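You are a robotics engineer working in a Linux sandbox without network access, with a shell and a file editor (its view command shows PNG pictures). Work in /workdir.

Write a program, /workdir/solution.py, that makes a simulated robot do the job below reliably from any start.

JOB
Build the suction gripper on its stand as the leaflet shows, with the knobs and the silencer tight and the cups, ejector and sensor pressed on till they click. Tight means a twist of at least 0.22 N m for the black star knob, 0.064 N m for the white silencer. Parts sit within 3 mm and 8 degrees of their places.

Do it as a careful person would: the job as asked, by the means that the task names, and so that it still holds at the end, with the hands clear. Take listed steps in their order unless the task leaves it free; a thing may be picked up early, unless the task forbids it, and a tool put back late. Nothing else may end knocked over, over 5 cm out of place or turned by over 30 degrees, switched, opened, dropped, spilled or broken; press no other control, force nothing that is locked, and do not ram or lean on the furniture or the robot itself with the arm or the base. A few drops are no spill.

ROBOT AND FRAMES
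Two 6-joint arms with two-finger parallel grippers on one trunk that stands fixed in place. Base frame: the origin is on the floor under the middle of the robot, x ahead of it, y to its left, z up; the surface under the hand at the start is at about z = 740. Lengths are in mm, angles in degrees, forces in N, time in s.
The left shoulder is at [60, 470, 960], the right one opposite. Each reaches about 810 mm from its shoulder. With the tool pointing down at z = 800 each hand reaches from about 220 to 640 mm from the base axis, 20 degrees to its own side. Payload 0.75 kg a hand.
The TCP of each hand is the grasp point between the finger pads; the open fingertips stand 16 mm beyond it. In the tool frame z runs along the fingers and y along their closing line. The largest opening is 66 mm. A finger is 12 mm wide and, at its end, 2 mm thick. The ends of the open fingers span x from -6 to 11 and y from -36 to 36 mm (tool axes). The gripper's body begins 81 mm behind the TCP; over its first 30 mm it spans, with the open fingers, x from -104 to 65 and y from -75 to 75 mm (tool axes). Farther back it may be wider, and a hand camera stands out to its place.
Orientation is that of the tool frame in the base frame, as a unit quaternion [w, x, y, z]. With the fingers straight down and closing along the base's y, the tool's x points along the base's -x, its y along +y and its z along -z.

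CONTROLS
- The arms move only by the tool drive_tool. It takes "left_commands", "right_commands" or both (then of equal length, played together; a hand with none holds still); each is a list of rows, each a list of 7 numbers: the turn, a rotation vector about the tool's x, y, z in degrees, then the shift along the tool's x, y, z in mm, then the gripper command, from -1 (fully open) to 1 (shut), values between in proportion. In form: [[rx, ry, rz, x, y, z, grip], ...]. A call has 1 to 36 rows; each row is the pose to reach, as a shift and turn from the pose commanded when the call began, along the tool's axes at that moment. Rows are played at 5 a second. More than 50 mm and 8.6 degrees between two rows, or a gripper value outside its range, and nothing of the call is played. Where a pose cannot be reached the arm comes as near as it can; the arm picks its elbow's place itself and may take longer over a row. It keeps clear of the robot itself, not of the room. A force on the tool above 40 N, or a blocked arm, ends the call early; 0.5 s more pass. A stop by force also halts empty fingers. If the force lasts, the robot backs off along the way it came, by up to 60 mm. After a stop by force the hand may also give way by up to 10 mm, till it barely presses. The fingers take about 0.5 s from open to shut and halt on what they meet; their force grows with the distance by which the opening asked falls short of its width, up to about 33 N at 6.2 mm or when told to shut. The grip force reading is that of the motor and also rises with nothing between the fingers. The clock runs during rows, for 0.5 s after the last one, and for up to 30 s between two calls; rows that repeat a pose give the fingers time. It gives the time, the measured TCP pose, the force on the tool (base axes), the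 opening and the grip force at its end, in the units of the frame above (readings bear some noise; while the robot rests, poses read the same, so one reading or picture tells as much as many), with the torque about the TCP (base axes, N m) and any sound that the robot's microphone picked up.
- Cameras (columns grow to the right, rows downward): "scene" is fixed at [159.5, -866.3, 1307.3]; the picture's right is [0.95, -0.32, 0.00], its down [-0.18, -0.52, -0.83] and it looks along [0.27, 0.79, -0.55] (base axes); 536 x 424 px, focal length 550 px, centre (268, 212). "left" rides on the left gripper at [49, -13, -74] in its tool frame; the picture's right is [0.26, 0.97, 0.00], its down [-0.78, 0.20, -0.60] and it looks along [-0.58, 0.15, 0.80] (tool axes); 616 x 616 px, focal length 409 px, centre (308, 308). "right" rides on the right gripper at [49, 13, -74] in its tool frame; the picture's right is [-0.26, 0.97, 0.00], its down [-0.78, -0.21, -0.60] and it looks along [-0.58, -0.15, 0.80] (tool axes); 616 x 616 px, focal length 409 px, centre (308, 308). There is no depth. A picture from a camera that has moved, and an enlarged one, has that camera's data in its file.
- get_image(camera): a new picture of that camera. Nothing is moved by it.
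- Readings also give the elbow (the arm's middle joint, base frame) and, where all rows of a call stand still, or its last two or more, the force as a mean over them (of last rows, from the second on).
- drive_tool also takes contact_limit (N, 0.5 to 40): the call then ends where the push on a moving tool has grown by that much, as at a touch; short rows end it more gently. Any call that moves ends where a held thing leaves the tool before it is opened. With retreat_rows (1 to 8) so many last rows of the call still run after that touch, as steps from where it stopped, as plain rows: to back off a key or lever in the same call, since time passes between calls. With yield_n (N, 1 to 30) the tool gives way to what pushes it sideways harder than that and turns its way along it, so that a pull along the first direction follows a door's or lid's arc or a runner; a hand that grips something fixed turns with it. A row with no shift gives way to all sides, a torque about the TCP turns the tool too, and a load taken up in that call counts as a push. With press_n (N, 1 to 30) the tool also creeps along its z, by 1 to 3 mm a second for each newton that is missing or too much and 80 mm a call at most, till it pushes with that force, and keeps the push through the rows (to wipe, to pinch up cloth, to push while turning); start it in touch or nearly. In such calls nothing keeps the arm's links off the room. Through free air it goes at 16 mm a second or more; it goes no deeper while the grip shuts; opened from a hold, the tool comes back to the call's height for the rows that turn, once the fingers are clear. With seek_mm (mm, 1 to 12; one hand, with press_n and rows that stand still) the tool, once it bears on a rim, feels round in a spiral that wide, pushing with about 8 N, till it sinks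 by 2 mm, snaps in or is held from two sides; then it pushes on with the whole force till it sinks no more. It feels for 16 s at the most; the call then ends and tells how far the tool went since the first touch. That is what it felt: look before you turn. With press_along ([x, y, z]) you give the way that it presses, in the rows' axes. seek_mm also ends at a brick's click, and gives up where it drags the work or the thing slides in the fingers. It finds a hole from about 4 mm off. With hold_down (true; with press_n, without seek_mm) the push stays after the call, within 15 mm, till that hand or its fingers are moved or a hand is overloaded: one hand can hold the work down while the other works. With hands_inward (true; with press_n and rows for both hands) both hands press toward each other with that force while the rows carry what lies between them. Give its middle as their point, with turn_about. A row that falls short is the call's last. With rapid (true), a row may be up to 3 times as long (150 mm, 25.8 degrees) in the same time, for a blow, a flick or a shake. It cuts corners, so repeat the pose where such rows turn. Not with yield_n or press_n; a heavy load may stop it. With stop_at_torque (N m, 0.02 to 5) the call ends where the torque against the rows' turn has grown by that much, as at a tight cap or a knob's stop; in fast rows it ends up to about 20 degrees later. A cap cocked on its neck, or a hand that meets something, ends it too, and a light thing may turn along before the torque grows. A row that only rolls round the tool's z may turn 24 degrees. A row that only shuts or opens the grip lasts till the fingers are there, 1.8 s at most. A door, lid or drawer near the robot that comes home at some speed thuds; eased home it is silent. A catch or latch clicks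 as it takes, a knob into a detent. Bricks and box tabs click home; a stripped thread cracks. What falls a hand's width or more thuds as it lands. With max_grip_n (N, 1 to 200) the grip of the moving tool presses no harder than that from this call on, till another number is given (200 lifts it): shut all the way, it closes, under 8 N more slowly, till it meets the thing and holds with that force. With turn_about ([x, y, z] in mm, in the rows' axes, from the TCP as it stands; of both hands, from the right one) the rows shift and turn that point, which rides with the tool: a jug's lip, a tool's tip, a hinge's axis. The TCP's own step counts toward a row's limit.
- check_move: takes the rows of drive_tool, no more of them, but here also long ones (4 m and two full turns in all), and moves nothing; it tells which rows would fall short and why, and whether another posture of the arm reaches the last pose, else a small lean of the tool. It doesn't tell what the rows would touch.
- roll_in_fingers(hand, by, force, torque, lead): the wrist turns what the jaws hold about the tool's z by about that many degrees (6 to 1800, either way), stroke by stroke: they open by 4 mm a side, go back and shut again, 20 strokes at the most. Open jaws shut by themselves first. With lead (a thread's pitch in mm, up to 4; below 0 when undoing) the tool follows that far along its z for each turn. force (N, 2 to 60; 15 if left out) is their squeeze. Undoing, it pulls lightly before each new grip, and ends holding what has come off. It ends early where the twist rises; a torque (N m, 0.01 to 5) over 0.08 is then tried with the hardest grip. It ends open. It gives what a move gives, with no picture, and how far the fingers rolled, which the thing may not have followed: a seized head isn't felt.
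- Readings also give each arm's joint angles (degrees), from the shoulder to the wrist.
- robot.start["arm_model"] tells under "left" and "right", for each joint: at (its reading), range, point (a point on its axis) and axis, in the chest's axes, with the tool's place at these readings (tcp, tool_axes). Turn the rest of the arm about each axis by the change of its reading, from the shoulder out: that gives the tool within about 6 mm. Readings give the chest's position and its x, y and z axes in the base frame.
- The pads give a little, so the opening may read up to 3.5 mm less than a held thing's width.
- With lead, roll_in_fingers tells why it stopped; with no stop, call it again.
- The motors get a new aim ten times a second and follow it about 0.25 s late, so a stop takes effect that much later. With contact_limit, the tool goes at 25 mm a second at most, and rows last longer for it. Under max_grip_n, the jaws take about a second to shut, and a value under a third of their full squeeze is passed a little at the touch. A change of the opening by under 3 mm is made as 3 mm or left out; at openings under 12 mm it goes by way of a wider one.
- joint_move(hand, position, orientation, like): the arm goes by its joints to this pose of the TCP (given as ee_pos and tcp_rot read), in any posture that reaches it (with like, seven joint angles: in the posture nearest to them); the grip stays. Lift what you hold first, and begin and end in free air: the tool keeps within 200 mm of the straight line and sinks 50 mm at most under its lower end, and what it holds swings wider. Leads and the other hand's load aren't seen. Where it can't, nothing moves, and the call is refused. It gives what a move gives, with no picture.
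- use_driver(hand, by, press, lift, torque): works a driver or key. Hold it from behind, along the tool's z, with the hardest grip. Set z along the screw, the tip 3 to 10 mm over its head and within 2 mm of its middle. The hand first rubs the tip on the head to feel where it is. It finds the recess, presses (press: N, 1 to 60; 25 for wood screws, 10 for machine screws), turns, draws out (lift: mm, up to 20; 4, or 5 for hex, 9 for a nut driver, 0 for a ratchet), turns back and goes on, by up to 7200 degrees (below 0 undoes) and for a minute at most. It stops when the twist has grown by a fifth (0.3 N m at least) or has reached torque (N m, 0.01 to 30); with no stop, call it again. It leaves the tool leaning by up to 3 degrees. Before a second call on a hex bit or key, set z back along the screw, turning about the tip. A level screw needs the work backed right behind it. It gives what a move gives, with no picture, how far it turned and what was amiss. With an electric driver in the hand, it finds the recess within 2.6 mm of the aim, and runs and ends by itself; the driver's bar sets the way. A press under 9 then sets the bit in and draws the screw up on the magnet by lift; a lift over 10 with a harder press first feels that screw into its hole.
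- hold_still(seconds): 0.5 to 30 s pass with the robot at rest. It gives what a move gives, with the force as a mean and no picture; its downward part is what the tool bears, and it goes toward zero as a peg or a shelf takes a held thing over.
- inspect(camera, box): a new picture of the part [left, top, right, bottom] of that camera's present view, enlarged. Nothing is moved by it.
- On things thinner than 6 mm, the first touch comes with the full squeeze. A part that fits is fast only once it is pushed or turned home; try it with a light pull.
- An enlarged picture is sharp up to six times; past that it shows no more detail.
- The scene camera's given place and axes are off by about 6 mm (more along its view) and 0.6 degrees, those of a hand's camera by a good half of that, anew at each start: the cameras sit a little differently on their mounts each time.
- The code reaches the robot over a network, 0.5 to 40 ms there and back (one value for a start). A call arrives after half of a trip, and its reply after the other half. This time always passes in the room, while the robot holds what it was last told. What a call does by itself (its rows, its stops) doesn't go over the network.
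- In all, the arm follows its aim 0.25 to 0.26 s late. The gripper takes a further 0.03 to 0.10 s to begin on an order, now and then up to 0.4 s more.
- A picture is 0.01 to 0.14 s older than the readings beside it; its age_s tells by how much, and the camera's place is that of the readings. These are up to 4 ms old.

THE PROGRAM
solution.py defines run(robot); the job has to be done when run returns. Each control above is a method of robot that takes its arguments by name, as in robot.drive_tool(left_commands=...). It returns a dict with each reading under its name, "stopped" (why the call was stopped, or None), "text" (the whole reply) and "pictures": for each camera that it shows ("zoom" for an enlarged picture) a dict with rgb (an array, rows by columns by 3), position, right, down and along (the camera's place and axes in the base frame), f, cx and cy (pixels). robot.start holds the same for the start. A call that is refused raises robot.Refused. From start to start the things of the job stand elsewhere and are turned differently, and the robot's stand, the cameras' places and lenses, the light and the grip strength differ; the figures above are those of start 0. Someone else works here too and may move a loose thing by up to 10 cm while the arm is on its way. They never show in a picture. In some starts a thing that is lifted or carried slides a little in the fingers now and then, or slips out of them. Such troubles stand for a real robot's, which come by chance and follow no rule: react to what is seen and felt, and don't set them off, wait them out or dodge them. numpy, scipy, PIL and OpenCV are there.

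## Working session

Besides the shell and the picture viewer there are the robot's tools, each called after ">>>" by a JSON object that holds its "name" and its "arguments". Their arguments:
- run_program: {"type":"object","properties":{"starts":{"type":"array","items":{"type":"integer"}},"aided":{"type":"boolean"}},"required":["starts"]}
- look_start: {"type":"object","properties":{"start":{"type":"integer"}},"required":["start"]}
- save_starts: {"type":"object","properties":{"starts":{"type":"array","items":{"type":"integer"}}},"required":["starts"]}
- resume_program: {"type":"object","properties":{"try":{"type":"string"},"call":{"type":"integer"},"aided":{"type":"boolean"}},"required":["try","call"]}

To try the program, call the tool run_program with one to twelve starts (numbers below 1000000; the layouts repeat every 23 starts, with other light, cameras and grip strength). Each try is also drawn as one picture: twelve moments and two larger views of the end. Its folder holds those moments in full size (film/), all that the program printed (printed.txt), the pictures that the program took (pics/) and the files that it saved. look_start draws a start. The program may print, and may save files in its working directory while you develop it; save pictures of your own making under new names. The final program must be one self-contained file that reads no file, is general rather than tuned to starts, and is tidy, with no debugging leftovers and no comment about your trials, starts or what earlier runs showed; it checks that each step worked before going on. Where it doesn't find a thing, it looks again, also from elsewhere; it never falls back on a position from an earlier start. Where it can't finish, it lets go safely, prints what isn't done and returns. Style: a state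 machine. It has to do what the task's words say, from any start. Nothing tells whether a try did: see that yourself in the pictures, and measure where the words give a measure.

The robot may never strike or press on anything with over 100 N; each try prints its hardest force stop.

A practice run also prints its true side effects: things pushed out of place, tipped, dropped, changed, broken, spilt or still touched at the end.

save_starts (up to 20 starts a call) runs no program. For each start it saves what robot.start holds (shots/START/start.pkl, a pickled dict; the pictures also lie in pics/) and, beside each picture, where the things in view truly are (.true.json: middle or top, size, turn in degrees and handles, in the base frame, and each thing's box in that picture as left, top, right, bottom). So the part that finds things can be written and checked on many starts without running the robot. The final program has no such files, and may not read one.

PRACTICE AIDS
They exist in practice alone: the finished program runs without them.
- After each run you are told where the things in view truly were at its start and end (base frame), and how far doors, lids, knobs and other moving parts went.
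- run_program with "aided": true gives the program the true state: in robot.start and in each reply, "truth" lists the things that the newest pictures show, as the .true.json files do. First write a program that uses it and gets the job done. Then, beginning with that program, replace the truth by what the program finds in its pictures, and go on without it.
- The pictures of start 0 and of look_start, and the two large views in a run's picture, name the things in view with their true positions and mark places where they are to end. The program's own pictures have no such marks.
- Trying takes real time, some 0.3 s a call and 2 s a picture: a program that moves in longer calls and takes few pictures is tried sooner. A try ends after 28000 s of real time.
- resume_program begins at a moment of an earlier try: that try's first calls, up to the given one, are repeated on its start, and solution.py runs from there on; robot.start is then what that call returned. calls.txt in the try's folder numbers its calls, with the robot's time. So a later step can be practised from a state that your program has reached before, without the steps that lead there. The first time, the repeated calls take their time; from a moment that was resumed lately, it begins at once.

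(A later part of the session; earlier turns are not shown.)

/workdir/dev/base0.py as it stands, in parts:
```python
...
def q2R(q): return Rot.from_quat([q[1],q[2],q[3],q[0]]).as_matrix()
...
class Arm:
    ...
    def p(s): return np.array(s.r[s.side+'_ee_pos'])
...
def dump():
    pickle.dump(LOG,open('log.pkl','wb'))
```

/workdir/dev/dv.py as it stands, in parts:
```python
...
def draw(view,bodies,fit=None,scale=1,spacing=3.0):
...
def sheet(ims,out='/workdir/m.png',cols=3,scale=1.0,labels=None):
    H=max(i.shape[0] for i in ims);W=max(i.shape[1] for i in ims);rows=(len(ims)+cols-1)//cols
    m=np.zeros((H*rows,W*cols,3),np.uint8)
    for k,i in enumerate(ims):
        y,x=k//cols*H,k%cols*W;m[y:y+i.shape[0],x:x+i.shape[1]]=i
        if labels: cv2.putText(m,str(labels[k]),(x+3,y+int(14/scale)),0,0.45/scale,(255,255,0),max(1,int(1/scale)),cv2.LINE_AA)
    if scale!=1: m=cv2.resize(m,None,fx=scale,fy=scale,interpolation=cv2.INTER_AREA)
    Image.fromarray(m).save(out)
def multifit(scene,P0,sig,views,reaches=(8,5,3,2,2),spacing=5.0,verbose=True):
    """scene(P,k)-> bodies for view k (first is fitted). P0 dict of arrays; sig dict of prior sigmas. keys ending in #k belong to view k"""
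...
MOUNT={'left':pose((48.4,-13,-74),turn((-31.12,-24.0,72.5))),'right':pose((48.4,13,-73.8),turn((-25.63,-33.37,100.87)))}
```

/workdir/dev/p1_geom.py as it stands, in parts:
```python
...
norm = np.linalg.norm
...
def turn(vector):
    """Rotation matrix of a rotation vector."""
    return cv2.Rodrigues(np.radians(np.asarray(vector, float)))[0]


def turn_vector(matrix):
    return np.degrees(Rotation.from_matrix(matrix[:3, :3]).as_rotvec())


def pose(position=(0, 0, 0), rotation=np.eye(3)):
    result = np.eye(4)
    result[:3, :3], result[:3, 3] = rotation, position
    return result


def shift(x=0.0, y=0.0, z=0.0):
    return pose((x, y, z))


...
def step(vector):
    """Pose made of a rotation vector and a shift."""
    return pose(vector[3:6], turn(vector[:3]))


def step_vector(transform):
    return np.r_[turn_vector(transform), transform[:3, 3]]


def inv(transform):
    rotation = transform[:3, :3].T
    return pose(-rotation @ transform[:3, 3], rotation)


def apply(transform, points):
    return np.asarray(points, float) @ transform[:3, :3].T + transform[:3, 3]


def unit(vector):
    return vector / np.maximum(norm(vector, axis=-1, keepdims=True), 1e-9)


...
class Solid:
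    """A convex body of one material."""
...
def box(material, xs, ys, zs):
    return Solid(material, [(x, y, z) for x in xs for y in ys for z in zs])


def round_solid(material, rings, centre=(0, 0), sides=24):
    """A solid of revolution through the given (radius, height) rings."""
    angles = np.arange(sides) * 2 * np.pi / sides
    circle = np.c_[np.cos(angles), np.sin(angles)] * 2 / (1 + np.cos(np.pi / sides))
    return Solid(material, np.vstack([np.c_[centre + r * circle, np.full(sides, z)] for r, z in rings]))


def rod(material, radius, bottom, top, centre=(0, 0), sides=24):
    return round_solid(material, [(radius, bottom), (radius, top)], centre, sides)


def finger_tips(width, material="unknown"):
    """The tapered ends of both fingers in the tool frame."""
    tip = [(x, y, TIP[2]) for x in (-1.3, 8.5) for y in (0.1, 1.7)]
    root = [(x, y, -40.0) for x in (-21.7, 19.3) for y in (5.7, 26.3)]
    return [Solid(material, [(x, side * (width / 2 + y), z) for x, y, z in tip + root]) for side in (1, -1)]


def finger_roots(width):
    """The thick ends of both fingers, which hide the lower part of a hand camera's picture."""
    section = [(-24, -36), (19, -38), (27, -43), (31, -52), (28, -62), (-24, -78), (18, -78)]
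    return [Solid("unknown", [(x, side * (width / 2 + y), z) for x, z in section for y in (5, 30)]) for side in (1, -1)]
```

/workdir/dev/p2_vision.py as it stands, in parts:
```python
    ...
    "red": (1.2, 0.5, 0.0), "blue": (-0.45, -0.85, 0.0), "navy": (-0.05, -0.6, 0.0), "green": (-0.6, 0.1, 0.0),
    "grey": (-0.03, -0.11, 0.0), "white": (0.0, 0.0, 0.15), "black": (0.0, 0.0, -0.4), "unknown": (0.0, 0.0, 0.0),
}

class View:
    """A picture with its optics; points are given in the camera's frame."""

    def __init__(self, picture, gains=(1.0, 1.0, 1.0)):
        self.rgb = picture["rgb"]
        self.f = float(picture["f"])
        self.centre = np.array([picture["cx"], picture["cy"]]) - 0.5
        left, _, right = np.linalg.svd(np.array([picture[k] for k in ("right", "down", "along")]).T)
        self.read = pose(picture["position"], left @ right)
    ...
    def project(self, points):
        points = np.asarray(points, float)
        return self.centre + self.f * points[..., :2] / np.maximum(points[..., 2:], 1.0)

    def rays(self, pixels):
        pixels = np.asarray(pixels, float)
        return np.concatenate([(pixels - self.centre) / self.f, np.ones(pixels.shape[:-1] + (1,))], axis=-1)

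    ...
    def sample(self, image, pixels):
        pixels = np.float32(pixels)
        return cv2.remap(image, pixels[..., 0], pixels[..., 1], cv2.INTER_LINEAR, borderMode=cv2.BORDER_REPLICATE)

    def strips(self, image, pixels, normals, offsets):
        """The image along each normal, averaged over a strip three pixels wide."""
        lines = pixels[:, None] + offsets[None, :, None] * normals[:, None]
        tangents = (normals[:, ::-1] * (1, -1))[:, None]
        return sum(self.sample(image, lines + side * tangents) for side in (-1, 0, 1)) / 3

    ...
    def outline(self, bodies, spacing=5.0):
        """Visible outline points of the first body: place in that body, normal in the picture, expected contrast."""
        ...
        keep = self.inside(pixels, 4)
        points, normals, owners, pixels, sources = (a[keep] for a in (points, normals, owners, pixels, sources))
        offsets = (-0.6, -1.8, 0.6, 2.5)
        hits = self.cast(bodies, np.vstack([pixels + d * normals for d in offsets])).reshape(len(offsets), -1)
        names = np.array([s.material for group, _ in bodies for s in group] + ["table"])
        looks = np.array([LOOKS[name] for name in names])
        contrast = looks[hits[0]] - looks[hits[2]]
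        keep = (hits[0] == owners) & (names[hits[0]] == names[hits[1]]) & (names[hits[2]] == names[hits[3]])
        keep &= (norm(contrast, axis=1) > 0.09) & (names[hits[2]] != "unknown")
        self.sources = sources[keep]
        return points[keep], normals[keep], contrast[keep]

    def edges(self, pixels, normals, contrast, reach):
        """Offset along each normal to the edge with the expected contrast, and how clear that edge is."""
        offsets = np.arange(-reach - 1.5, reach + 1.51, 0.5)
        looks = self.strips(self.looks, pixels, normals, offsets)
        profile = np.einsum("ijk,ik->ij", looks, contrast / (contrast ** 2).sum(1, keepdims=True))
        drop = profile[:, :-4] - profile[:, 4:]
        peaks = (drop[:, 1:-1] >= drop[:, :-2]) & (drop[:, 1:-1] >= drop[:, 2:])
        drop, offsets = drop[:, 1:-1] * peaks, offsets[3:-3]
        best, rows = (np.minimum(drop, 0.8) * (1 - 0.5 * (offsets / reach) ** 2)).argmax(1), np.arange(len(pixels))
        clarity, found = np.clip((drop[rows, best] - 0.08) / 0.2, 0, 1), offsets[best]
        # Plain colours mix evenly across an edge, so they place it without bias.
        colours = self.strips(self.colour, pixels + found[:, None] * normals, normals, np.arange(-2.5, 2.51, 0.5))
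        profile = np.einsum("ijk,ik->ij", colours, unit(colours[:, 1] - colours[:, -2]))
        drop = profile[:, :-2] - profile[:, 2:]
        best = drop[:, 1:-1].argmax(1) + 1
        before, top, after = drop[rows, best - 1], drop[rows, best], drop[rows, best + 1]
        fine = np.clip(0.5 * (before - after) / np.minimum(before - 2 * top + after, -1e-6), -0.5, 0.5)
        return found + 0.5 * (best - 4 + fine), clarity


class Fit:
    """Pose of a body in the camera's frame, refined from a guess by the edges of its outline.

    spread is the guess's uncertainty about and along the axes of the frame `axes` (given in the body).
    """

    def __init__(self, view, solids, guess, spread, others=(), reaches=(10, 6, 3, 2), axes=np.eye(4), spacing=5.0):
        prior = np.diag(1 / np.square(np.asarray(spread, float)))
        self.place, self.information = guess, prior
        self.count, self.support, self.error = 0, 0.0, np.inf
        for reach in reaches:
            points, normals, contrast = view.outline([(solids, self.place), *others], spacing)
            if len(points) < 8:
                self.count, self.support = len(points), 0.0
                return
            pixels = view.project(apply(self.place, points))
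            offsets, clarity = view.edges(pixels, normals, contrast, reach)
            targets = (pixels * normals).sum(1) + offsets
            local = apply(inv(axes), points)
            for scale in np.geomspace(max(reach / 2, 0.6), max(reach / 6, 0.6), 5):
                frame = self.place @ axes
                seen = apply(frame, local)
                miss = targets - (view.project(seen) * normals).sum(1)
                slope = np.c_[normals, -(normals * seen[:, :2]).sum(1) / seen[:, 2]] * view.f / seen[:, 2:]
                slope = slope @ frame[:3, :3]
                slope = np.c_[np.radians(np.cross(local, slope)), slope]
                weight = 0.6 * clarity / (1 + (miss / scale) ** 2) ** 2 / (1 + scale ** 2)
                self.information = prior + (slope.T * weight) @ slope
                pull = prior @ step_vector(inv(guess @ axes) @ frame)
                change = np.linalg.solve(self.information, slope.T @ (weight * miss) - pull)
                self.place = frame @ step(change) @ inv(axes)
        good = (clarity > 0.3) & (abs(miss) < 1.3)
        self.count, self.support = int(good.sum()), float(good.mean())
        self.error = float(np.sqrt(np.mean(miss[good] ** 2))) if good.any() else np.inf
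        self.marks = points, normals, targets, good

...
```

```bash
cd /workdir
cd dev; cat > ana8.py <<'E'
from dv import *
A=pickle.load(open('runs/005_start0/log.pkl','rb'));B=pickle.load(open('runs/006_start0/log.pkl','rb'))
def blob(v,kind):
    l=v.looks
    m={'blue':l[...,1]<-0.4,'brass':(l[...,1]>0.3),'green':l[...,0]<-0.25,'red':l[...,0]>0.6,'black':v.light<62,'yellow':l[...,1]>0.3,'grey':l[...,1]<-0.09}[kind]
    m=cv2.morphologyEx(m.astype(np.uint8),cv2.MORPH_CLOSE,np.ones((15,15)))
    n,lab,st,ce=cv2.connectedComponentsWithStats(m);k=1+np.argmax(st[1:,4]/(1+norm(ce[1:]-308,axis=1)/60)**2)
    return ce[k]
def run(es,kind,model,P,sig,zc,R0=np.eye(3),ref=(0,0,0),yawsig=1e-3,reaches=(40,30,20,12,8,5,3,3),yaws=None):
    views=[View(e['pic']) for e in es];G=[]
    for k,v in enumerate(views):
        r=v.read[:3,:3]@v.rays(blob(v,kind));c=v.read[:3,3];p=c+r*(740+zc-c[2])/r[2]
        G.append(inv(v.read)@pose(p,R0 if yaws is None else turn((0,0,yaws[k]))@R0)@shift(*-np.array(ref)))
        P[f'c#{k}']=np.zeros(6);sig[f'c#{k}']=[3,3,yawsig,10,10,10]
    def scene(P,k): return [(model(P),G[k]@step(P[f'c#{k}']))]
    s0={k:(v if '#' in k else 1e-3) for k,v in sig.items()}
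    P,S=multifit(scene,P,s0,views,reaches=reaches[:4],spacing=6,verbose=False)
    P,S=multifit(scene,P,sig,views,reaches=reaches[2:],spacing=4,verbose=False)
    for k in P: print(k,P[k],S[k] if '#' not in k else '')
    out=[]
    for k,v in enumerate(views):
        im=draw(v,scene(P,k),spacing=7);u=v.project(apply(scene(P,k)[0][1],np.vstack([s.corners for s in model(P)])))
        c=np.int32((u.min(0)+u.max(0))/2);h=int(np.ptp(u,axis=0).max()/2+12)
        out.append(cv2.resize(cv2.getRectSubPix(im,(2*h,2*h),tuple(map(float,c))),(300,300),interpolation=cv2.INTER_AREA))
    return out
ims=[]
def cup(P):
    n,b1,b2,l=P['neck'],P['b1'],P['b2'],P['lip']
    return [rod('blue',n[0],0,12),round_solid('blue',[(9,b1[1]-3),(b1[0],b1[1]),(9,b1[1]+3)]),round_solid('blue',[(9,b2[1]-3),(b2[0],b2[1]),(9,b2[1]+3)]),round_solid('blue',[(9,23.5),(l[0],l[1]),(l[0],l[2])])]
ims+=run([A[25],A[27],B[27],B[29],B[31]],'blue',cup,dict(neck=[9.],b1=[13,14.],b2=[13,20.],lip=[14.9,28,29]),dict(neck=2,b1=3,b2=3,lip=[1e-3,1,1e-3]),20,ref=(0,0,20))
ims+=run([A[41],A[43],B[7],B[9],B[11]],'brass',lambda P:[rod('brass',8,0,P['h'][0])],dict(h=[12.]),dict(h=2),6,ref=(0,0,6))
ims+=run([A[37],A[39],B[33],B[35],B[37]],'green',lambda P:[rod('green',6.5,0,P['h'][0])],dict(h=[22.]),dict(h=2),11,ref=(0,0,11),reaches=(20,12,8,5,3,3))
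LOOKS['grey']=(0.02,-0.12,0)
def ej(P):
    h=P['h'][0];p=P['port'];s=P['stud']
    return [box('grey',(-28,28),(-11,11),(0,h)),round_solid('brass',[(s[0],h),(s[0],s[1]-1.5),(s[0]-1.3,s[1])])]+[rod('navy',p[1],h,h+p[2],(x*p[0],0)) for x in (1,-1)]
ims+=run([A[33],A[35],B[15],B[17],B[19]],'grey',ej,dict(h=[26.],port=[19,5,3.],stud=[4,35.]),dict(h=2,port=2,stud=1),11,R0=turn((0,0,135))@turn((90,0,0))@turn((0,0,0)) if 0 else turn((0,0,-45))@turn((90,0,0)),ref=(0,0,13),yawsig=3)
def sil(P):
    return [rod('black',9,0,P['h'][0]),round_solid('white',[(P['h'][2],P['h'][0]),(P['h'][2],P['h'][1]-1),(P['h'][2]-1,P['h'][1])])]
ims+=run([B[39],B[41],B[43],B[45]],'black',sil,dict(h=[10,34,9.]),dict(h=[2,2,1]),9,R0=turn((0,0,-42+90))@turn((90,0,0)),ref=(0,0,5))
sheet(ims,cols=5)
E
python3 ana8.py
```

```text
neck [8.79] [0.07]
b1 [13.44 15.41] [0.03 0.1 ]
b2 [13.47 21.55] [0.05 0.32]
lip [14.9  28.85 29.  ] [0.   0.21 0.  ]
c#0 [ 0.96 -2.85  0.   -0.8  -0.1   1.54] 
c#1 [ 0.25 -1.48 -0.   -1.97  0.23  3.16] 
c#2 [-0.38  1.03  0.    9.16 -1.43 -8.16] 
c#3 [ 0.68  2.    0.   -1.26 -0.3  -1.11] 
c#4 [-0.36  1.69  0.   -0.76  1.75  0.64] 
h [12.2] [0.08]
c#0 [ 1.33 -2.51  0.   -2.07 -0.57  2.22] 
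c#1 [ 0.14  1.4   0.   -0.16  0.09  0.24] 
c#2 [  0.78  -1.44  -0.   -16.32   0.99   9.36] 
c#3 [-0.19 -0.85 -0.   -3.24 -2.4   4.76] 
c#4 [ -4.15  -1.53  -0.     5.36  -4.59 -25.1 ] 
h [21.86] [0.28]
c#0 [-3.25 -2.96 -0.    0.54  0.   -1.03] 
c#1 [-0.87 -2.79 -0.    1.01 -4.43 -4.87] 
c#2 [-0.87 -1.37  0.    9.87 -1.59 -8.97] 
c#3 [ 2.72 -1.31 -0.    1.17  1.32 -4.29] 
c#4 [-1.89  1.09 -0.   -0.25  0.02  0.36] 
h [26.32] [0.09]
port [20.33  5.58  2.98] [0.08 0.05 0.04]
stud [ 3.61 35.5 ] [0.05 0.13]
c#0 [ 2.08 -2.47  2.04 -0.72 -0.8  -1.75] 
c#1 [ 3.05 -2.35  1.02  0.73  1.05 -3.98] 
c#2 [ 2.01 -3.33  2.43 -1.41  1.26 -0.7 ] 
c#3 [-0.07 -2.12  0.75  0.05 18.25  0.35] 
c#4 [0. 0. 0. 0. 0. 0.] 
h [ 9.18 33.01  8.82] [0.13 0.15 0.04]
c#0 [ 2.01 -1.12 -0.    6.8  -4.3   1.85] 
c#1 [ 2.3  -1.1   0.    2.94  1.69 -3.29] 
c#2 [ 2.39 -1.19 -0.    1.32  1.64 -1.4 ] 
c#3 [ 2.34 -1.19  0.    1.63  1.83 -1.7 ] 
```

View /workdir/m.png

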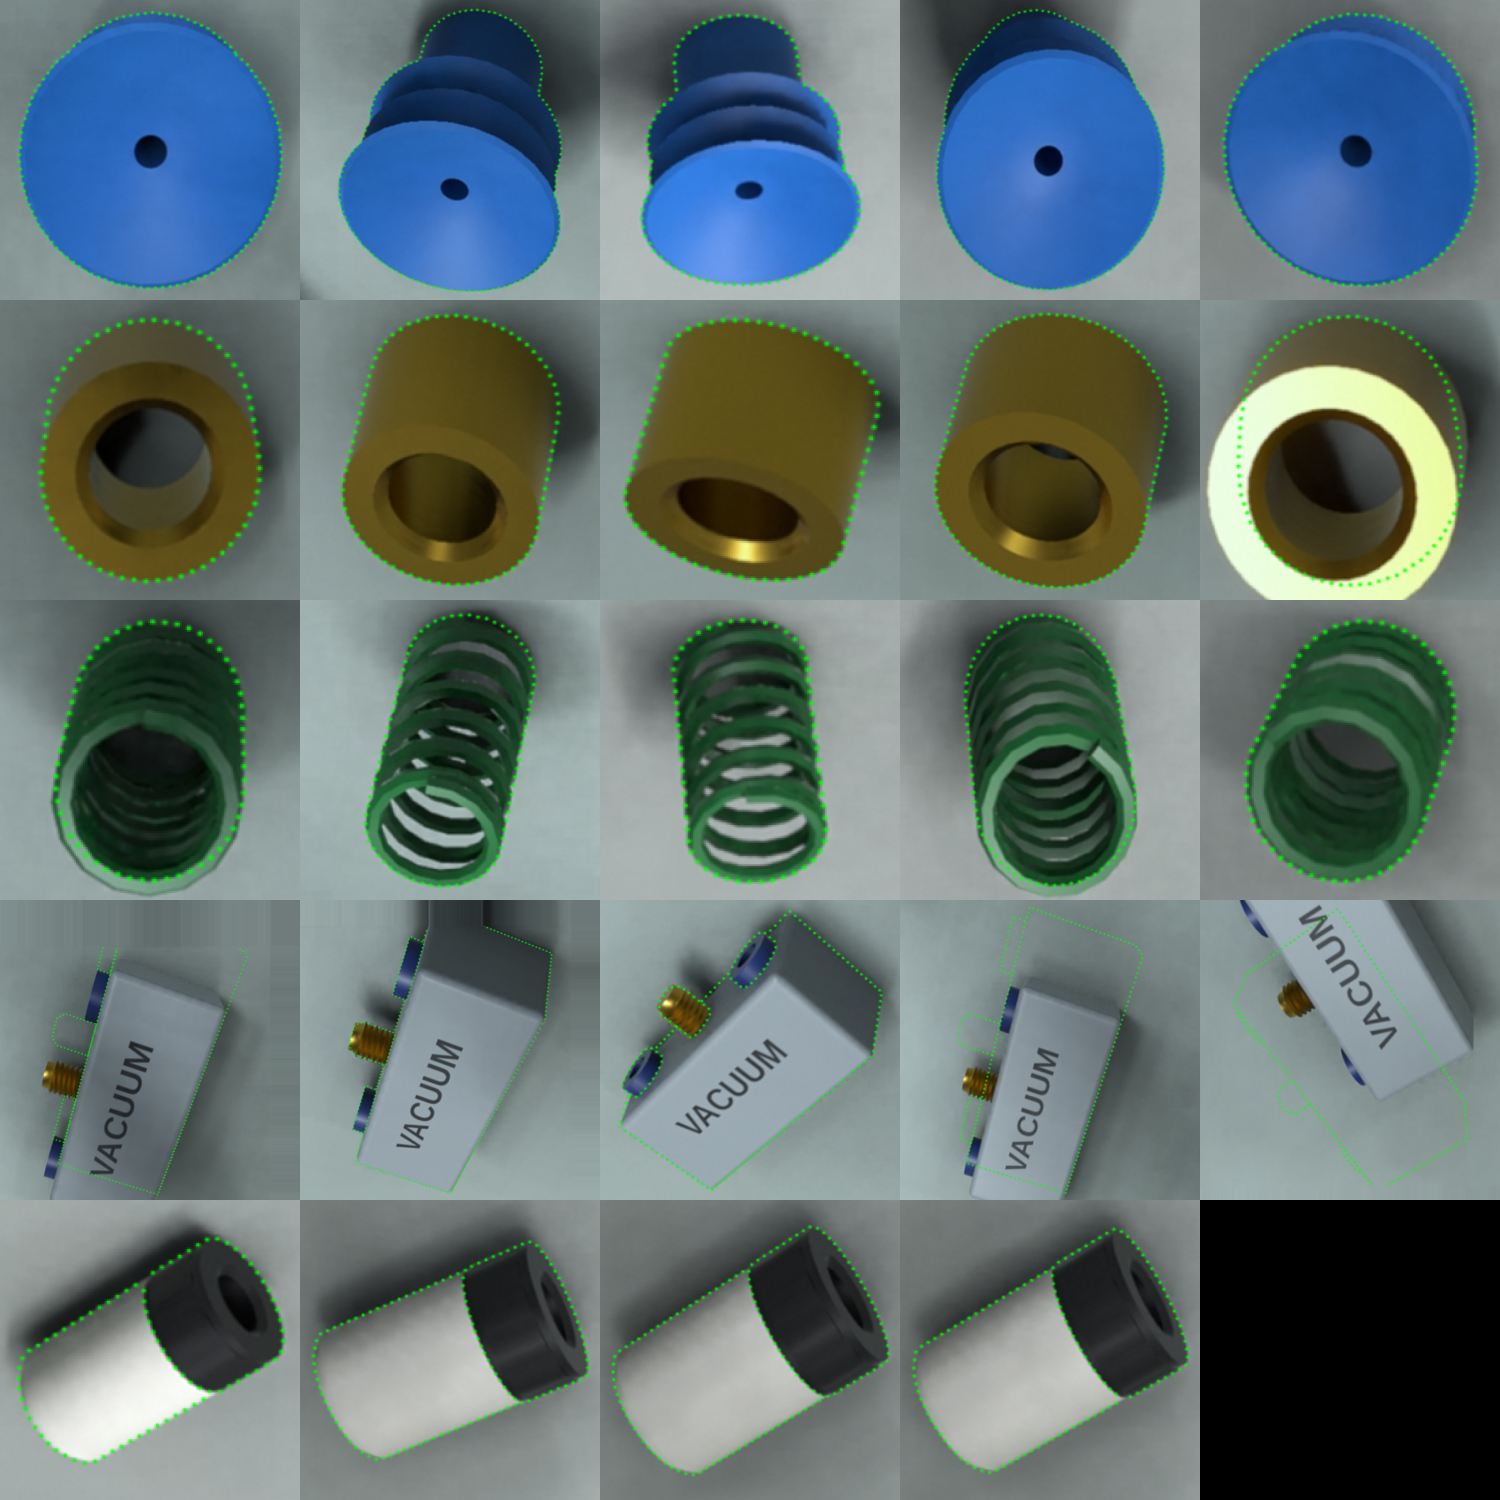

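```bash
cd /workdir && python3 - <<'E'
s=open('dev/p2_vision.py').read()
a=s.index("    def edges(self");b=s.index("        # Plain colours mix")
s=s[:a]+'''    def edges(self, pixels, normals, contrast, reach):
        """Offset along each normal to the likeliest edge, and how clear that edge is."""
        offsets = np.arange(-reach - 1.5, reach + 1.51, 0.5)
        looks = self.strips(self.looks, pixels, normals, offsets)
        strength = edge_strength(looks[:, :-4] - looks[:, 4:], contrast[:, None])
        peaks = (strength[:, 1:-1] >= strength[:, :-2]) & (strength[:, 1:-1] >= strength[:, 2:])
        strength, offsets = strength[:, 1:-1] * peaks, offsets[3:-3]
        best, rows = (strength * (1 - 0.4 * (offsets / reach) ** 2)).argmax(1), np.arange(len(pixels))
        clarity, found = np.clip((strength[rows, best] - 0.15) / 0.5, 0, 1), offsets[best]
'''+s[b:]
s=s.replace('''class View:''','''def edge_strength(change, contrast):
    """How much a change of look across an edge (0 to 1) speaks for an edge with the expected contrast."""
    expected = (change * contrast).sum(-1) / np.maximum((contrast ** 2).sum(-1), 0.02)
    return np.maximum(np.tanh(expected / 0.3), 0.6 * np.tanh(norm(change, axis=-1) / 0.05) * (expected > -0.1))


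class View:''')
s=s.replace('''        keep &= (norm(contrast, axis=1) > 0.09) & (names[hits[2]] != "unknown")''','''        inner, outer = names[hits[0]], names[hits[2]]
        keep &= ((norm(contrast, axis=1) > 0.09) | (inner == "steel")) & (inner != outer) & (outer != "unknown")''')
s=s.replace('''

class Fit:''','''
    def slide(self, bodies, reach):
        """Moves the first body across the line of sight, by up to reach pixels, to where its outline fits best."""
        place = bodies[0][1]
        points, normals, contrast = self.outline(bodies, 4.0)
        if len(points) < 8:
            return place, 0.0
        points, normals, contrast = (a[::len(points) // 120 + 1] for a in (points, normals, contrast))
        seen = apply(place, points)
        steps = np.arange(-(reach // 1.5), reach // 1.5 + 1) * 1.5
        moves = np.stack(np.meshgrid(steps, steps), axis=-1).reshape(-1, 2)
        pixels, across = self.project(seen)[:, None] + moves, 1.3 * normals[:, None]
        change = self.sample(self.looks, pixels - across) - self.sample(self.looks, pixels + across)
        merit = edge_strength(change, contrast[:, None]).mean(0) * (1 - 0.1 * (norm(moves, axis=1) / reach) ** 2)
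        best = merit.argmax()
        return shift(*moves[best] * seen[:, 2].mean() / self.f) @ place, float(merit[best])


class Fit:''')
s=s.replace('''others=(), reaches=(10, 6, 3, 2), axes=np.eye(4), spacing=5.0):''','''others=(), reaches=(6, 3, 2), axes=np.eye(4), start=None, spacing=4.0):''').replace("self.place, self.information = guess, prior","self.place, self.information = guess if start is None else start, prior")
s=s.replace('"grey": (-0.03, -0.11, 0.0)','"grey": (0.0, -0.11, 0.0)')
open('dev/p2_vision.py','w').write(s)
s=open('dev/ana8.py').read()
s=s[:s.index("def cup(P)")]
s=s.replace("        P[f'c#{k}']=np.zeros(6)","""        best=max((v.slide([(model(P),G[-1]@shift(*ref)@pose(rotation=R0.T@turn((0,0,y))@R0)@shift(*-np.array(ref)))],sl) for y in ys),key=lambda t:t[1])
        best=max((v.slide([(model(P),pose(best[0][:3,3]*s,best[0][:3,:3]))],8) for s in (.88,.92,.96,1,1.04,1.08,1.12)),key=lambda t:t[1]);G[-1]=best[0]
        P[f'c#{k}']=np.zeros(6)""").replace("yaws=None)","yaws=None,ys=(0,),sl=60)").replace("reaches=(40,30,20,12,8,5,3,3)","reaches=(8,8,6,6,5,4,3,3)")
s+='''
def sensor(P):
    h=P['h'];return [round_solid('steel',[(8,0),(9,1),(9,h[0])]),round_solid('yellow',[(h[2],h[0]),(h[2],h[1]-.7),(h[2]-.7,h[1])])]
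ims+=run([A[49],A[51],B[49],B[51],B[53]],'yellow',sensor,dict(h=np.array([39,46,8.5])),dict(h=[2,2,1]),9,R0=turn((90,0,0)),ref=(0,0,42),ys=range(0,360,6),sl=20)
def knob(P):
    h=P['hub'];s=P['star'];z=P['z']
    return [rod('black',h[0],0,z[0])]+[round_solid('black',[(r-1,z[0]),(r,z[0]+1),(r,z[1]),(r-z[3],z[2])],c,n) for r,c,n in [(s[0],(0,0),28)]+[(s[2],(s[1]-s[2])*np.array([np.cos(a),np.sin(a)]),16) for a in np.arange(7)*2*np.pi/7]]
ims+=run([A[29],A[31],B[21],B[23]],'black',knob,dict(hub=[9.],star=[14.6,17.2,6],z=[13,24,26,1.5]),dict(hub=2,star=[1,1e-3,2],z=[2,2,1e-3,1]),20,ref=(0,0,20),ys=range(0,52,4),yawsig=5)
def ej(P):
    h=P['h'][0];p=P['port'];s=P['stud']
    return [box('grey',(-28,28),(-11,11),(0,h)),round_solid('brass',[(s[0],h),(s[0],s[1]-1.5),(s[0]-1.3,s[1])])]+[rod('navy',p[1],h,h+p[2],(x*p[0],0)) for x in (1,-1)]
ims+=run([A[33],A[35],B[15],B[17],B[19]],'brass',ej,dict(h=[26.],port=[20,5.5,3.],stud=[4,35.]),dict(h=2,port=2,stud=1),11,R0=turn((0,0,-45))@turn((90,0,0)),ref=(0,0,31),yawsig=3,ys=range(-9,10,3),sl=30)
def arm(P):
    p=P['pin'];return [box('red',(-85,85),(-13,13),(0,P['h'][0])),rod('unknown',5.5,P['h'][0],P['h'][0]+.1)]+[round_solid('steel',[(p[1],P['h'][0]),(p[1],p[2]-1.5),(p[1]-1.5,p[2])],(x*p[0],0)) for x in (1,-1)]
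ims+=run([A[44],A[46],B[1],B[3],B[5]],'red',arm,dict(h=[10.],pin=[66,4,58.]),dict(h=2,pin=2),5,R0=turn((0,0,88)),ref=(0,0,5),yawsig=3,ys=range(-6,7,2),sl=90)
sheet(ims,cols=5)
'''
open('dev/ana9.py','w').write(s)
E
cd dev; time python3 ana9.py | grep -v '#'
```

```text
h [38.91 46.41  8.36] [0.75 0.78 0.05]
hub [9.81] [0.19]
star [15.21 17.2   5.78] [0.05 0.   0.13]
z [12.4  23.75 26.    2.16] [0.32 0.29 0.   0.31]
h [26.32] [0.03]
port [20.22  5.53  2.97] [0.05 0.03 0.02]
stud [ 3.58 35.47] [0.03 0.06]
h [11.3] [0.18]
pin [66.31  3.91 58.28] [0.18 0.05 0.36]
real	0m20.389s
user	0m27.066s
sys	0m1.178s
```

View /workdir/m.png

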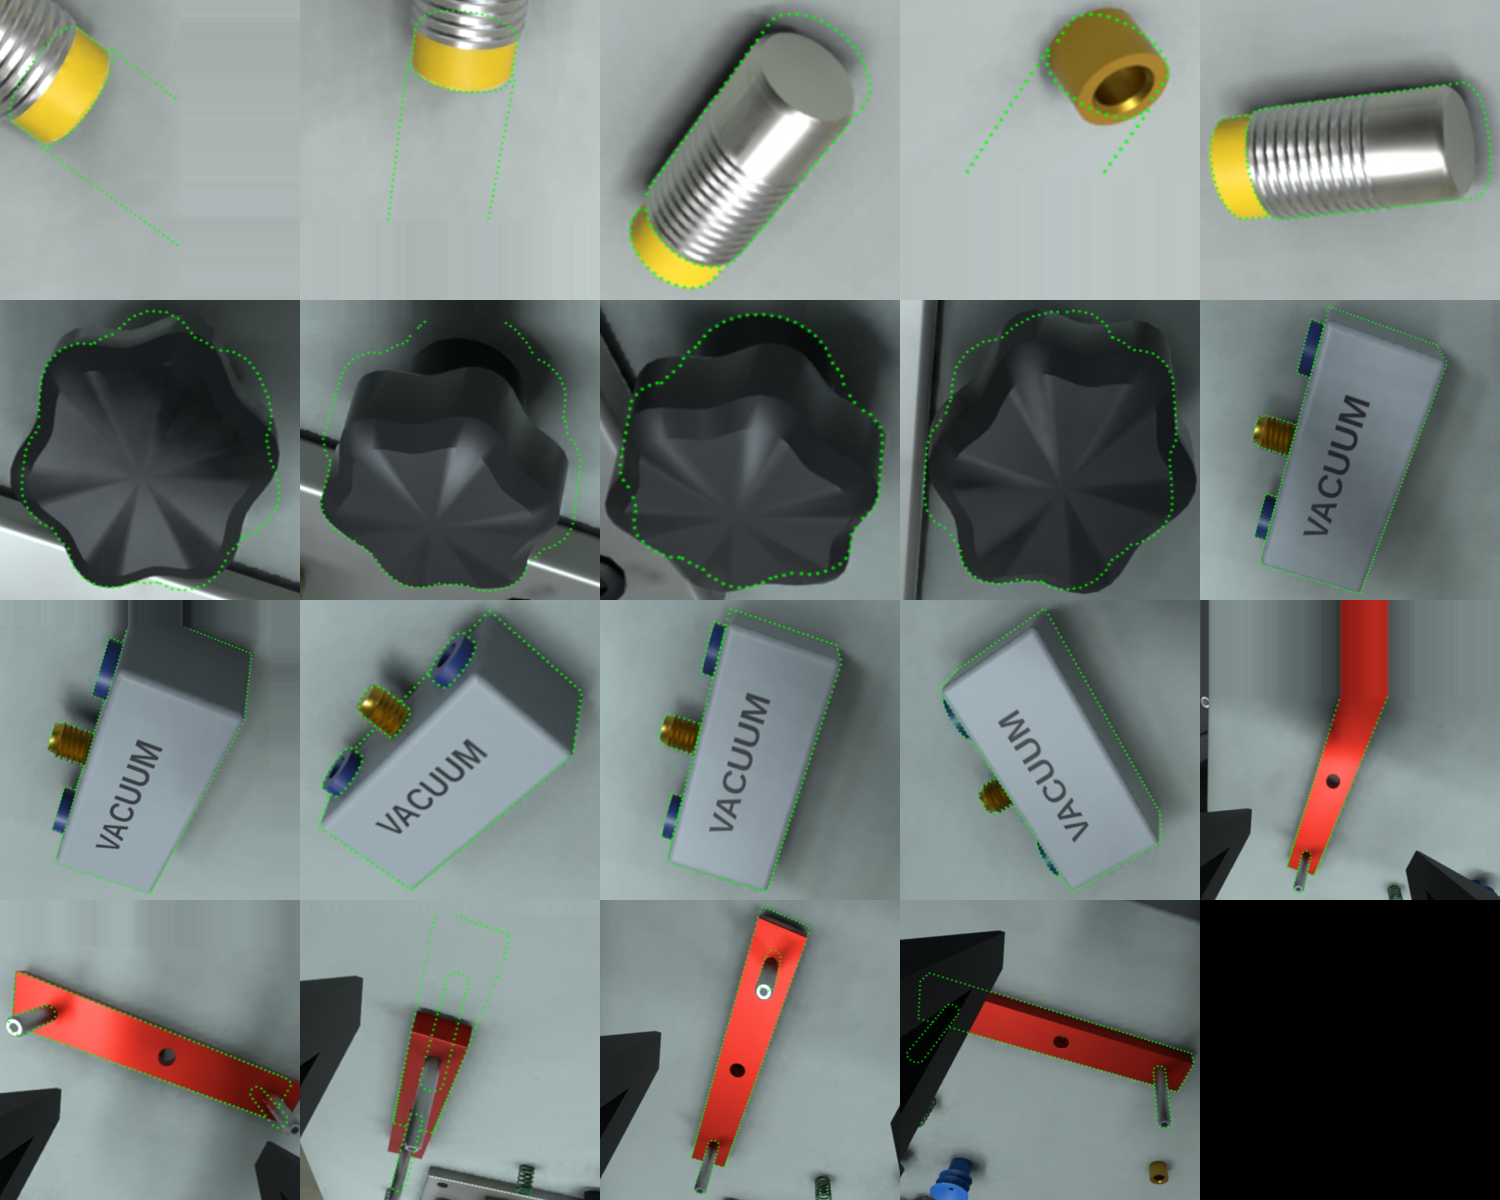

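```bash
cd /workdir/dev && python3 - <<'E'
s=open('ana9.py').read()
s=s.replace("np.arange(7)*2*np.pi/7","np.arange(6)*2*np.pi/6").replace("range(0,52,4)","range(0,60,4)").replace("ys=range(0,360,6),sl=20","ys=range(114,140,3),sl=20").replace("B[49],B[51],B[53]","B[49],B[53]").replace("[39,46,8.5]","[37,43,8.4]")
a=s.index("def ej(P)");b=s.index("def arm(P)");s=s[:a]+s[b:]
s=s.replace("A[44],A[46],B[1],B[3],B[5]","A[46],B[2],B[3],B[4],B[5]").replace("star=[14.6,17.2,6]","star=[14.4,17.,6]")
s=s.replace("    def scene(P,k): return [(model(P),G[k]@step(P[f'c#{k}']))]","    FG=finger_tips(68)+finger_roots(66)\n    def scene(P,k): return [(model(P),G[k]@step(P[f'c#{k}'])),(FG,inv(MOUNT[es[k]['side']]))]")
open('ana9.py','w').write(s)
E
python3 ana9.py | grep -v '#'
```

```text
h [36.01 43.9   8.4 ] [0.1  0.11 0.03]
hub [8.95] [0.09]
star [14.54 17.    5.51] [0.03 0.   0.08]
z [12.68 22.53 26.    3.69] [0.17 0.13 0.   0.16]
h [11.49] [0.42]
pin [65.36  3.75 59.5 ] [0.19 0.05 0.6 ]
```

View /workdir/m.png

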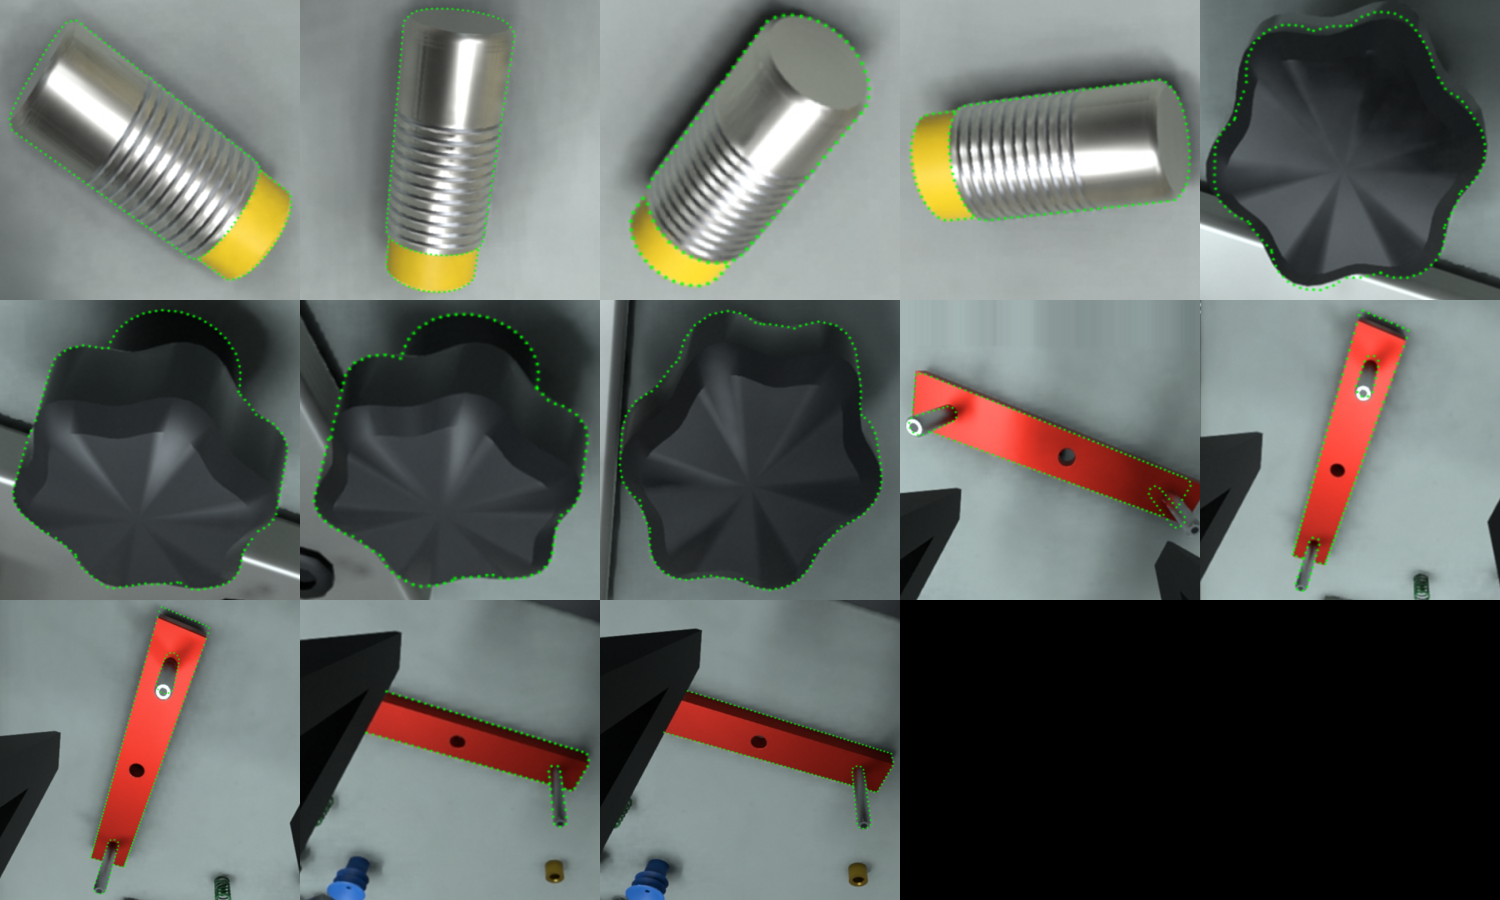

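```bash
cd /workdir && cat >> dev/p1_geom.py <<'E'


# ---------------------------------------------------------------- the stand and the parts

BEAM = 47.0  # top of the beam above the table
STUD_Y, PIN_X, FRAME_Y, RING_Y = 110.0, 66.0, 28.0, -46.0
BAR, PIN_TOP = 10.0, 58.0  # heights on a cross arm


def stand_solids():
    solids = [box("metal", (-90, 90), (-180, 180), (0, 8)),
              box("metal", (-24, 24), (-149, 149), (BEAM - 1.5, BEAM)),
              box("unknown", (-24, 24), (-149, 149), (32, BEAM - 1.5)),
              rod("unknown", 32, 8, 32, sides=12)]
    for end in (1, -1):
        solids += [box("cream", (-35.8, 35.8), (end * 60.3, end * 159.7), (8, 32)),
                   box("cream", (-20, 20), (end * 150.5, end * 159.7), (32, 41)),
                   rod("unknown", 4.2, BEAM, BEAM + 25, (0, end * STUD_Y), 8),
                   box("black", (end * 11.8, end * 13.9), (FRAME_Y - 30.9, FRAME_Y + 30.9), (BEAM, BEAM + 5.5)),
                   box("black", (-13.9, 13.9), (FRAME_Y + end * 28.8, FRAME_Y + end * 30.9), (BEAM, BEAM + 5.5))]
        for side in (1, -1):
            solids += [rod("cream", 10.8, 8, 46, (side * PIN_X, end * STUD_Y), 16),
                       rod("black", 4.8, 8, 8.4, (side * 75, end * 165), 12),
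                       box("cream", (side * 25.5, side * 35.8), (end * 60.3, end * 84.7), (32, 41)),
                       box("unknown", (-24, 24), end * STUD_Y + side * np.array([13.6, 17.5]), (BEAM, BEAM + 3))]
    for start in range(0, 360, 30):
        angles = np.radians([start, start + 15, start + 30])
        wall = [(13.4, a) for a in angles] + [(10.1, a) for a in angles[::2]]
        solids.append(Solid("black", [(r * np.cos(a), RING_Y + r * np.sin(a), z)
                                      for r, a in wall for z in (BEAM, BEAM + 12)]))
    return solids


def star(radius, centre, sides):
    return round_solid("black", [(radius - 1, 12.6), (radius, 13.6), (radius, 22.6), (radius - 3.6, 26)], centre, sides)


STAND = stand_solids()

# Each part stands on the origin of its frame with z up, as it sits in the finished gripper.
SHAPES = {
    "arm": [box("red", (-85, 85), (-13, 13), (0, BAR))]
    + [round_solid("steel", [(3.9, BAR), (3.9, PIN_TOP - 1.5), (2.5, PIN_TOP)], (x, 0), 16) for x in (PIN_X, -PIN_X)],
    "knob": [rod("black", 9, 0, 12.6), star(14.5, (0, 0), 24)]
    + [star(5.5, turn((0, 0, angle))[:2, 0] * 11.5, 12) for angle in range(0, 360, 60)],
    "sensor": [round_solid("steel", [(8, 0), (9, 1), (9, 36)]), round_solid("yellow", [(8.4, 36), (8.4, 43.3), (7.7, 44)])],
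    "ejector": [box("grey", (-28, 28), (-11, 11), (0, 26)), round_solid("brass", [(3.6, 26), (3.6, 33.7), (2.4, 35)])]
    + [rod("navy", 5.5, 26, 29, (x, 0), 16) for x in (20, -20)],
    "silencer": [rod("black", 9, 0, 9.5), round_solid("white", [(8.9, 9.5), (8.9, 32.5), (7.9, 33.6)])],
    "spring": [rod("green", 6.5, 0, 22)],
    "collar": [rod("brass", 8, 0, 12)],
    "cup": [rod("blue", 8.9, 0, 12.4)] + [round_solid("blue", [(9, z - 3), (13.45, z), (9, z + 3)]) for z in (15.4, 21.5)]
    + [round_solid("blue", [(9, 23.5), (14.9, 28.5), (14.9, 29)])],
}
E
cat > dev/p3_kin.py <<'E'


# ---------------------------------------------------------------- arm kinematics

JOINTS = [0, 1, 3, 4, 5, 6]  # the moving ones among the seven that are read


class Chain:
    """The joints of one arm as its motors read them."""

    def __init__(self, model, chest):
        self.home, self.limits, self.axes = (np.array(model[key], float)[JOINTS] for key in ("at", "range", "axis"))
        self.axes = unit(self.axes)
        self.points = np.array(model["point"], float)[JOINTS] + chest
        left, _, right = np.linalg.svd(np.array(model["tool_axes"]).T)
        self.tool = pose(np.array(model["tcp"]) + chest, left @ right)
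        self.shoulder = self.points[1]

    def frames(self, joints):
        """The tool's pose, and a point on each joint's axis with the direction of that axis."""
        moved, points, axes = np.eye(4), np.empty((6, 3)), np.empty((6, 3))
        for j in range(6):
            points[j], axes[j] = apply(moved, self.points[j]), moved[:3, :3] @ self.axes[j]
            rotation = turn(self.axes[j] * (joints[j] - self.home[j]))
            moved = moved @ pose(self.points[j] - rotation @ self.points[j], rotation)
        return moved @ self.tool, points, axes

    def forward(self, joints):
        return self.frames(joints)[0]

    def inverse(self, target, seed):
        """Joint angles near the seed that put the tool on the target, or None."""
        joints = np.array(seed, float)
        for _ in range(40):
            tool, points, axes = self.frames(joints)
            miss = np.r_[3 * turn_vector(target[:3, :3] @ tool[:3, :3].T), target[:3, 3] - tool[:3, 3]]
            if norm(miss) < 0.01:
                return joints
            slope = np.c_[3 * axes, np.radians(np.cross(axes, tool[:3, 3] - points))].T
            change = np.linalg.solve(slope.T @ slope + 0.002 * np.eye(6), slope.T @ miss)
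            joints = joints + change * min(1, 25 / abs(change).max())
        return None
E
cat > dev/ana10.py <<'E'
from dv import *
from base0 import q2R
L=pickle.load(open('runs/004_start0/log.pkl','rb'));P=pickle.load(open('P6.pkl','rb'));d=pickle.load(open('shots/0/start.pkl','rb'))
ST=pose((399.3,-20.7,740),turn((0,0,-0.3)));FING=finger_tips(68)+finger_roots(66)
CH={sd:Chain(d['arm_model'][sd],(0,0,960)) for sd in ('left','right')}
obs=[]
for k,e in enumerate(L):
    sd=e['side'];v=View(e['pic']);cam=v.read@inv(MOUNT[sd])@step(P[f'c#{k}'])@MOUNT[sd];g=inv(cam)@ST
    f=Fit(v,STAND,g,[3,3,3,8,8,8],[(FING,inv(MOUNT[sd]))],axes=inv(g)@inv(MOUNT[sd]))
    if f.count<200: continue
    q0=np.array(e['r'][sd+'_joint angles'])[JOINTS]
    qc=CH[sd].inverse(v.read@inv(MOUNT[sd]),q0);qr=CH[sd].inverse(pose(e['r'][sd+'_ee_pos'],q2R(e['r'][sd+'_tcp_rot'])),q0);qu=CH[sd].inverse(pose(e['cp'],e['cR']),q0)
    obs.append(dict(sd=sd,q0=q0,qc=qc,qr=qr,qu=qu,tool=inv(f.place)@inv(MOUNT[sd])))
    print(k,sd,f.count,round(f.support,2),round(f.error,2),f.spread,'cam-j',qc-q0,'cmd-j',qu-qc)
pickle.dump(obs,open('obs10.pkl','wb'))
def model(x,o,key,mode):
    c=CH[o['sd']];y=x[3:].reshape(2,-1)[int(o['sd']=='right')];q=o[key]+y[:6]
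    if 'sag' in mode:
        t,p,a=c.frames(o[key]);tq=np.cross(a,(t[:3,3]-100*t[:3,2])-p)[:,2]/300;q=q-tq*y[18:24]
    if 'play' in mode: q=q+np.sign(o['qu']-o['qc'])*y[24:30]
    if 'gain' in mode: q=q+(o[key]-c.home)/50*y[30:36]
    return (step(y[12:18]) if 'base' in mode else np.eye(4))@c.forward(q)@step(y[6:12])
for key in ('q0','qr','qc'):
  for mode in ('','base','sag','play','sag play','gain','sag gain play') if key=='qc' else ('',):
    s=np.r_[[3]*6,[.4]*3,[2]*3,[.5]*3,[3]*3,[1]*6,[.5]*6,[.5]*6];s=np.r_[5,10,10,s,s]
    def res(x):
        S=ST@step([0,0,x[0],x[1],x[2],0])
        return np.r_[np.concatenate([step_vector(inv(model(x,o,key,mode))@S@o['tool'])/[.1,.1,.1,.4,.4,.4] for o in obs]),x/s]
    r=least_squares(res,np.zeros(len(s)));e=r.fun[:6*len(obs)].reshape(-1,6)*[.1,.1,.1,.4,.4,.4]
    print(key,mode,'rms',e.std(0));
    if key=='qc':print(r.x[:3]);[print('   ',y[:6],y[6:12],y[12:][y[12:]!=0]) for y in r.x[3:].reshape(2,-1).round(2)]
E
cd dev; time python3 ana10.py
```

```text
0 left 496 0.96 0.4 [0.13 0.22 0.06 0.92 0.64 0.34] cam-j [-0.02  0.13 -0.23  0.04  0.12  0.02] cmd-j [ 0.13 -0.07  0.5   0.2  -0.73  0.26]
1 left 496 0.96 0.41 [0.16 0.16 0.06 0.47 0.55 0.39] cam-j [-0.13 -0.03 -0.08  0.03  0.07 -0.1 ] cmd-j [-0.15 -0.69 -0.24 -0.01  0.1  -0.22]
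2 left 373 0.97 0.39 [0.2  0.17 0.08 0.38 0.45 0.29] cam-j [-0.07  0.05  0.03  0.06  0.02 -0.03] cmd-j [-0.25 -0.75 -0.05 -0.03  0.03  0.26]
3 left 358 0.95 0.45 [0.18 0.19 0.08 0.34 0.34 0.25] cam-j [-0.06  0.    0.   -0.   -0.   -0.06] cmd-j [-0.08  0.47 -0.56 -0.19  0.03 -0.12]
4 left 522 0.86 0.51 [0.14 0.08 0.05 0.2  0.32 0.34] cam-j [-0.12  0.02 -0.15  0.04  0.13 -0.13] cmd-j [-0.04 -1.05  0.72 -0.38 -0.34  0.24]
5 left 564 0.91 0.43 [0.13 0.1  0.05 0.19 0.27 0.19] cam-j [-0.08  0.03 -0.18  0.04  0.08 -0.16] cmd-j [ 0.39  0.28 -0.44 -0.19  0.13 -0.15]
6 left 617 0.94 0.34 [0.14 0.13 0.06 0.21 0.25 0.18] cam-j [-0.06 -0.01  0.05  0.06  0.03 -0.07] cmd-j [ 0.38  0.08  0.04 -0.11 -0.    0.53]
7 left 517 0.96 0.46 [0.09 0.15 0.05 0.32 0.24 0.17] cam-j [-0.11 -0.06  0.02  0.08  0.08 -0.05] cmd-j [ 0.21  0.    0.23  0.25 -0.54 -0.59]Traceback (most recent call last):
  File "/workdir/dev/ana10.py", line 14, in <module>
    print(k,sd,f.count,round(f.support,2),round(f.error,2),f.spread,'cam-j',qc-q0,'cmd-j',qu-qc)
                                                                                          ~~^~~
TypeError: unsupported operand type(s) for -: 'NoneType' and 'float'

real	0m1.286s
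user	0m1.276s
sys	0m0.105s
```

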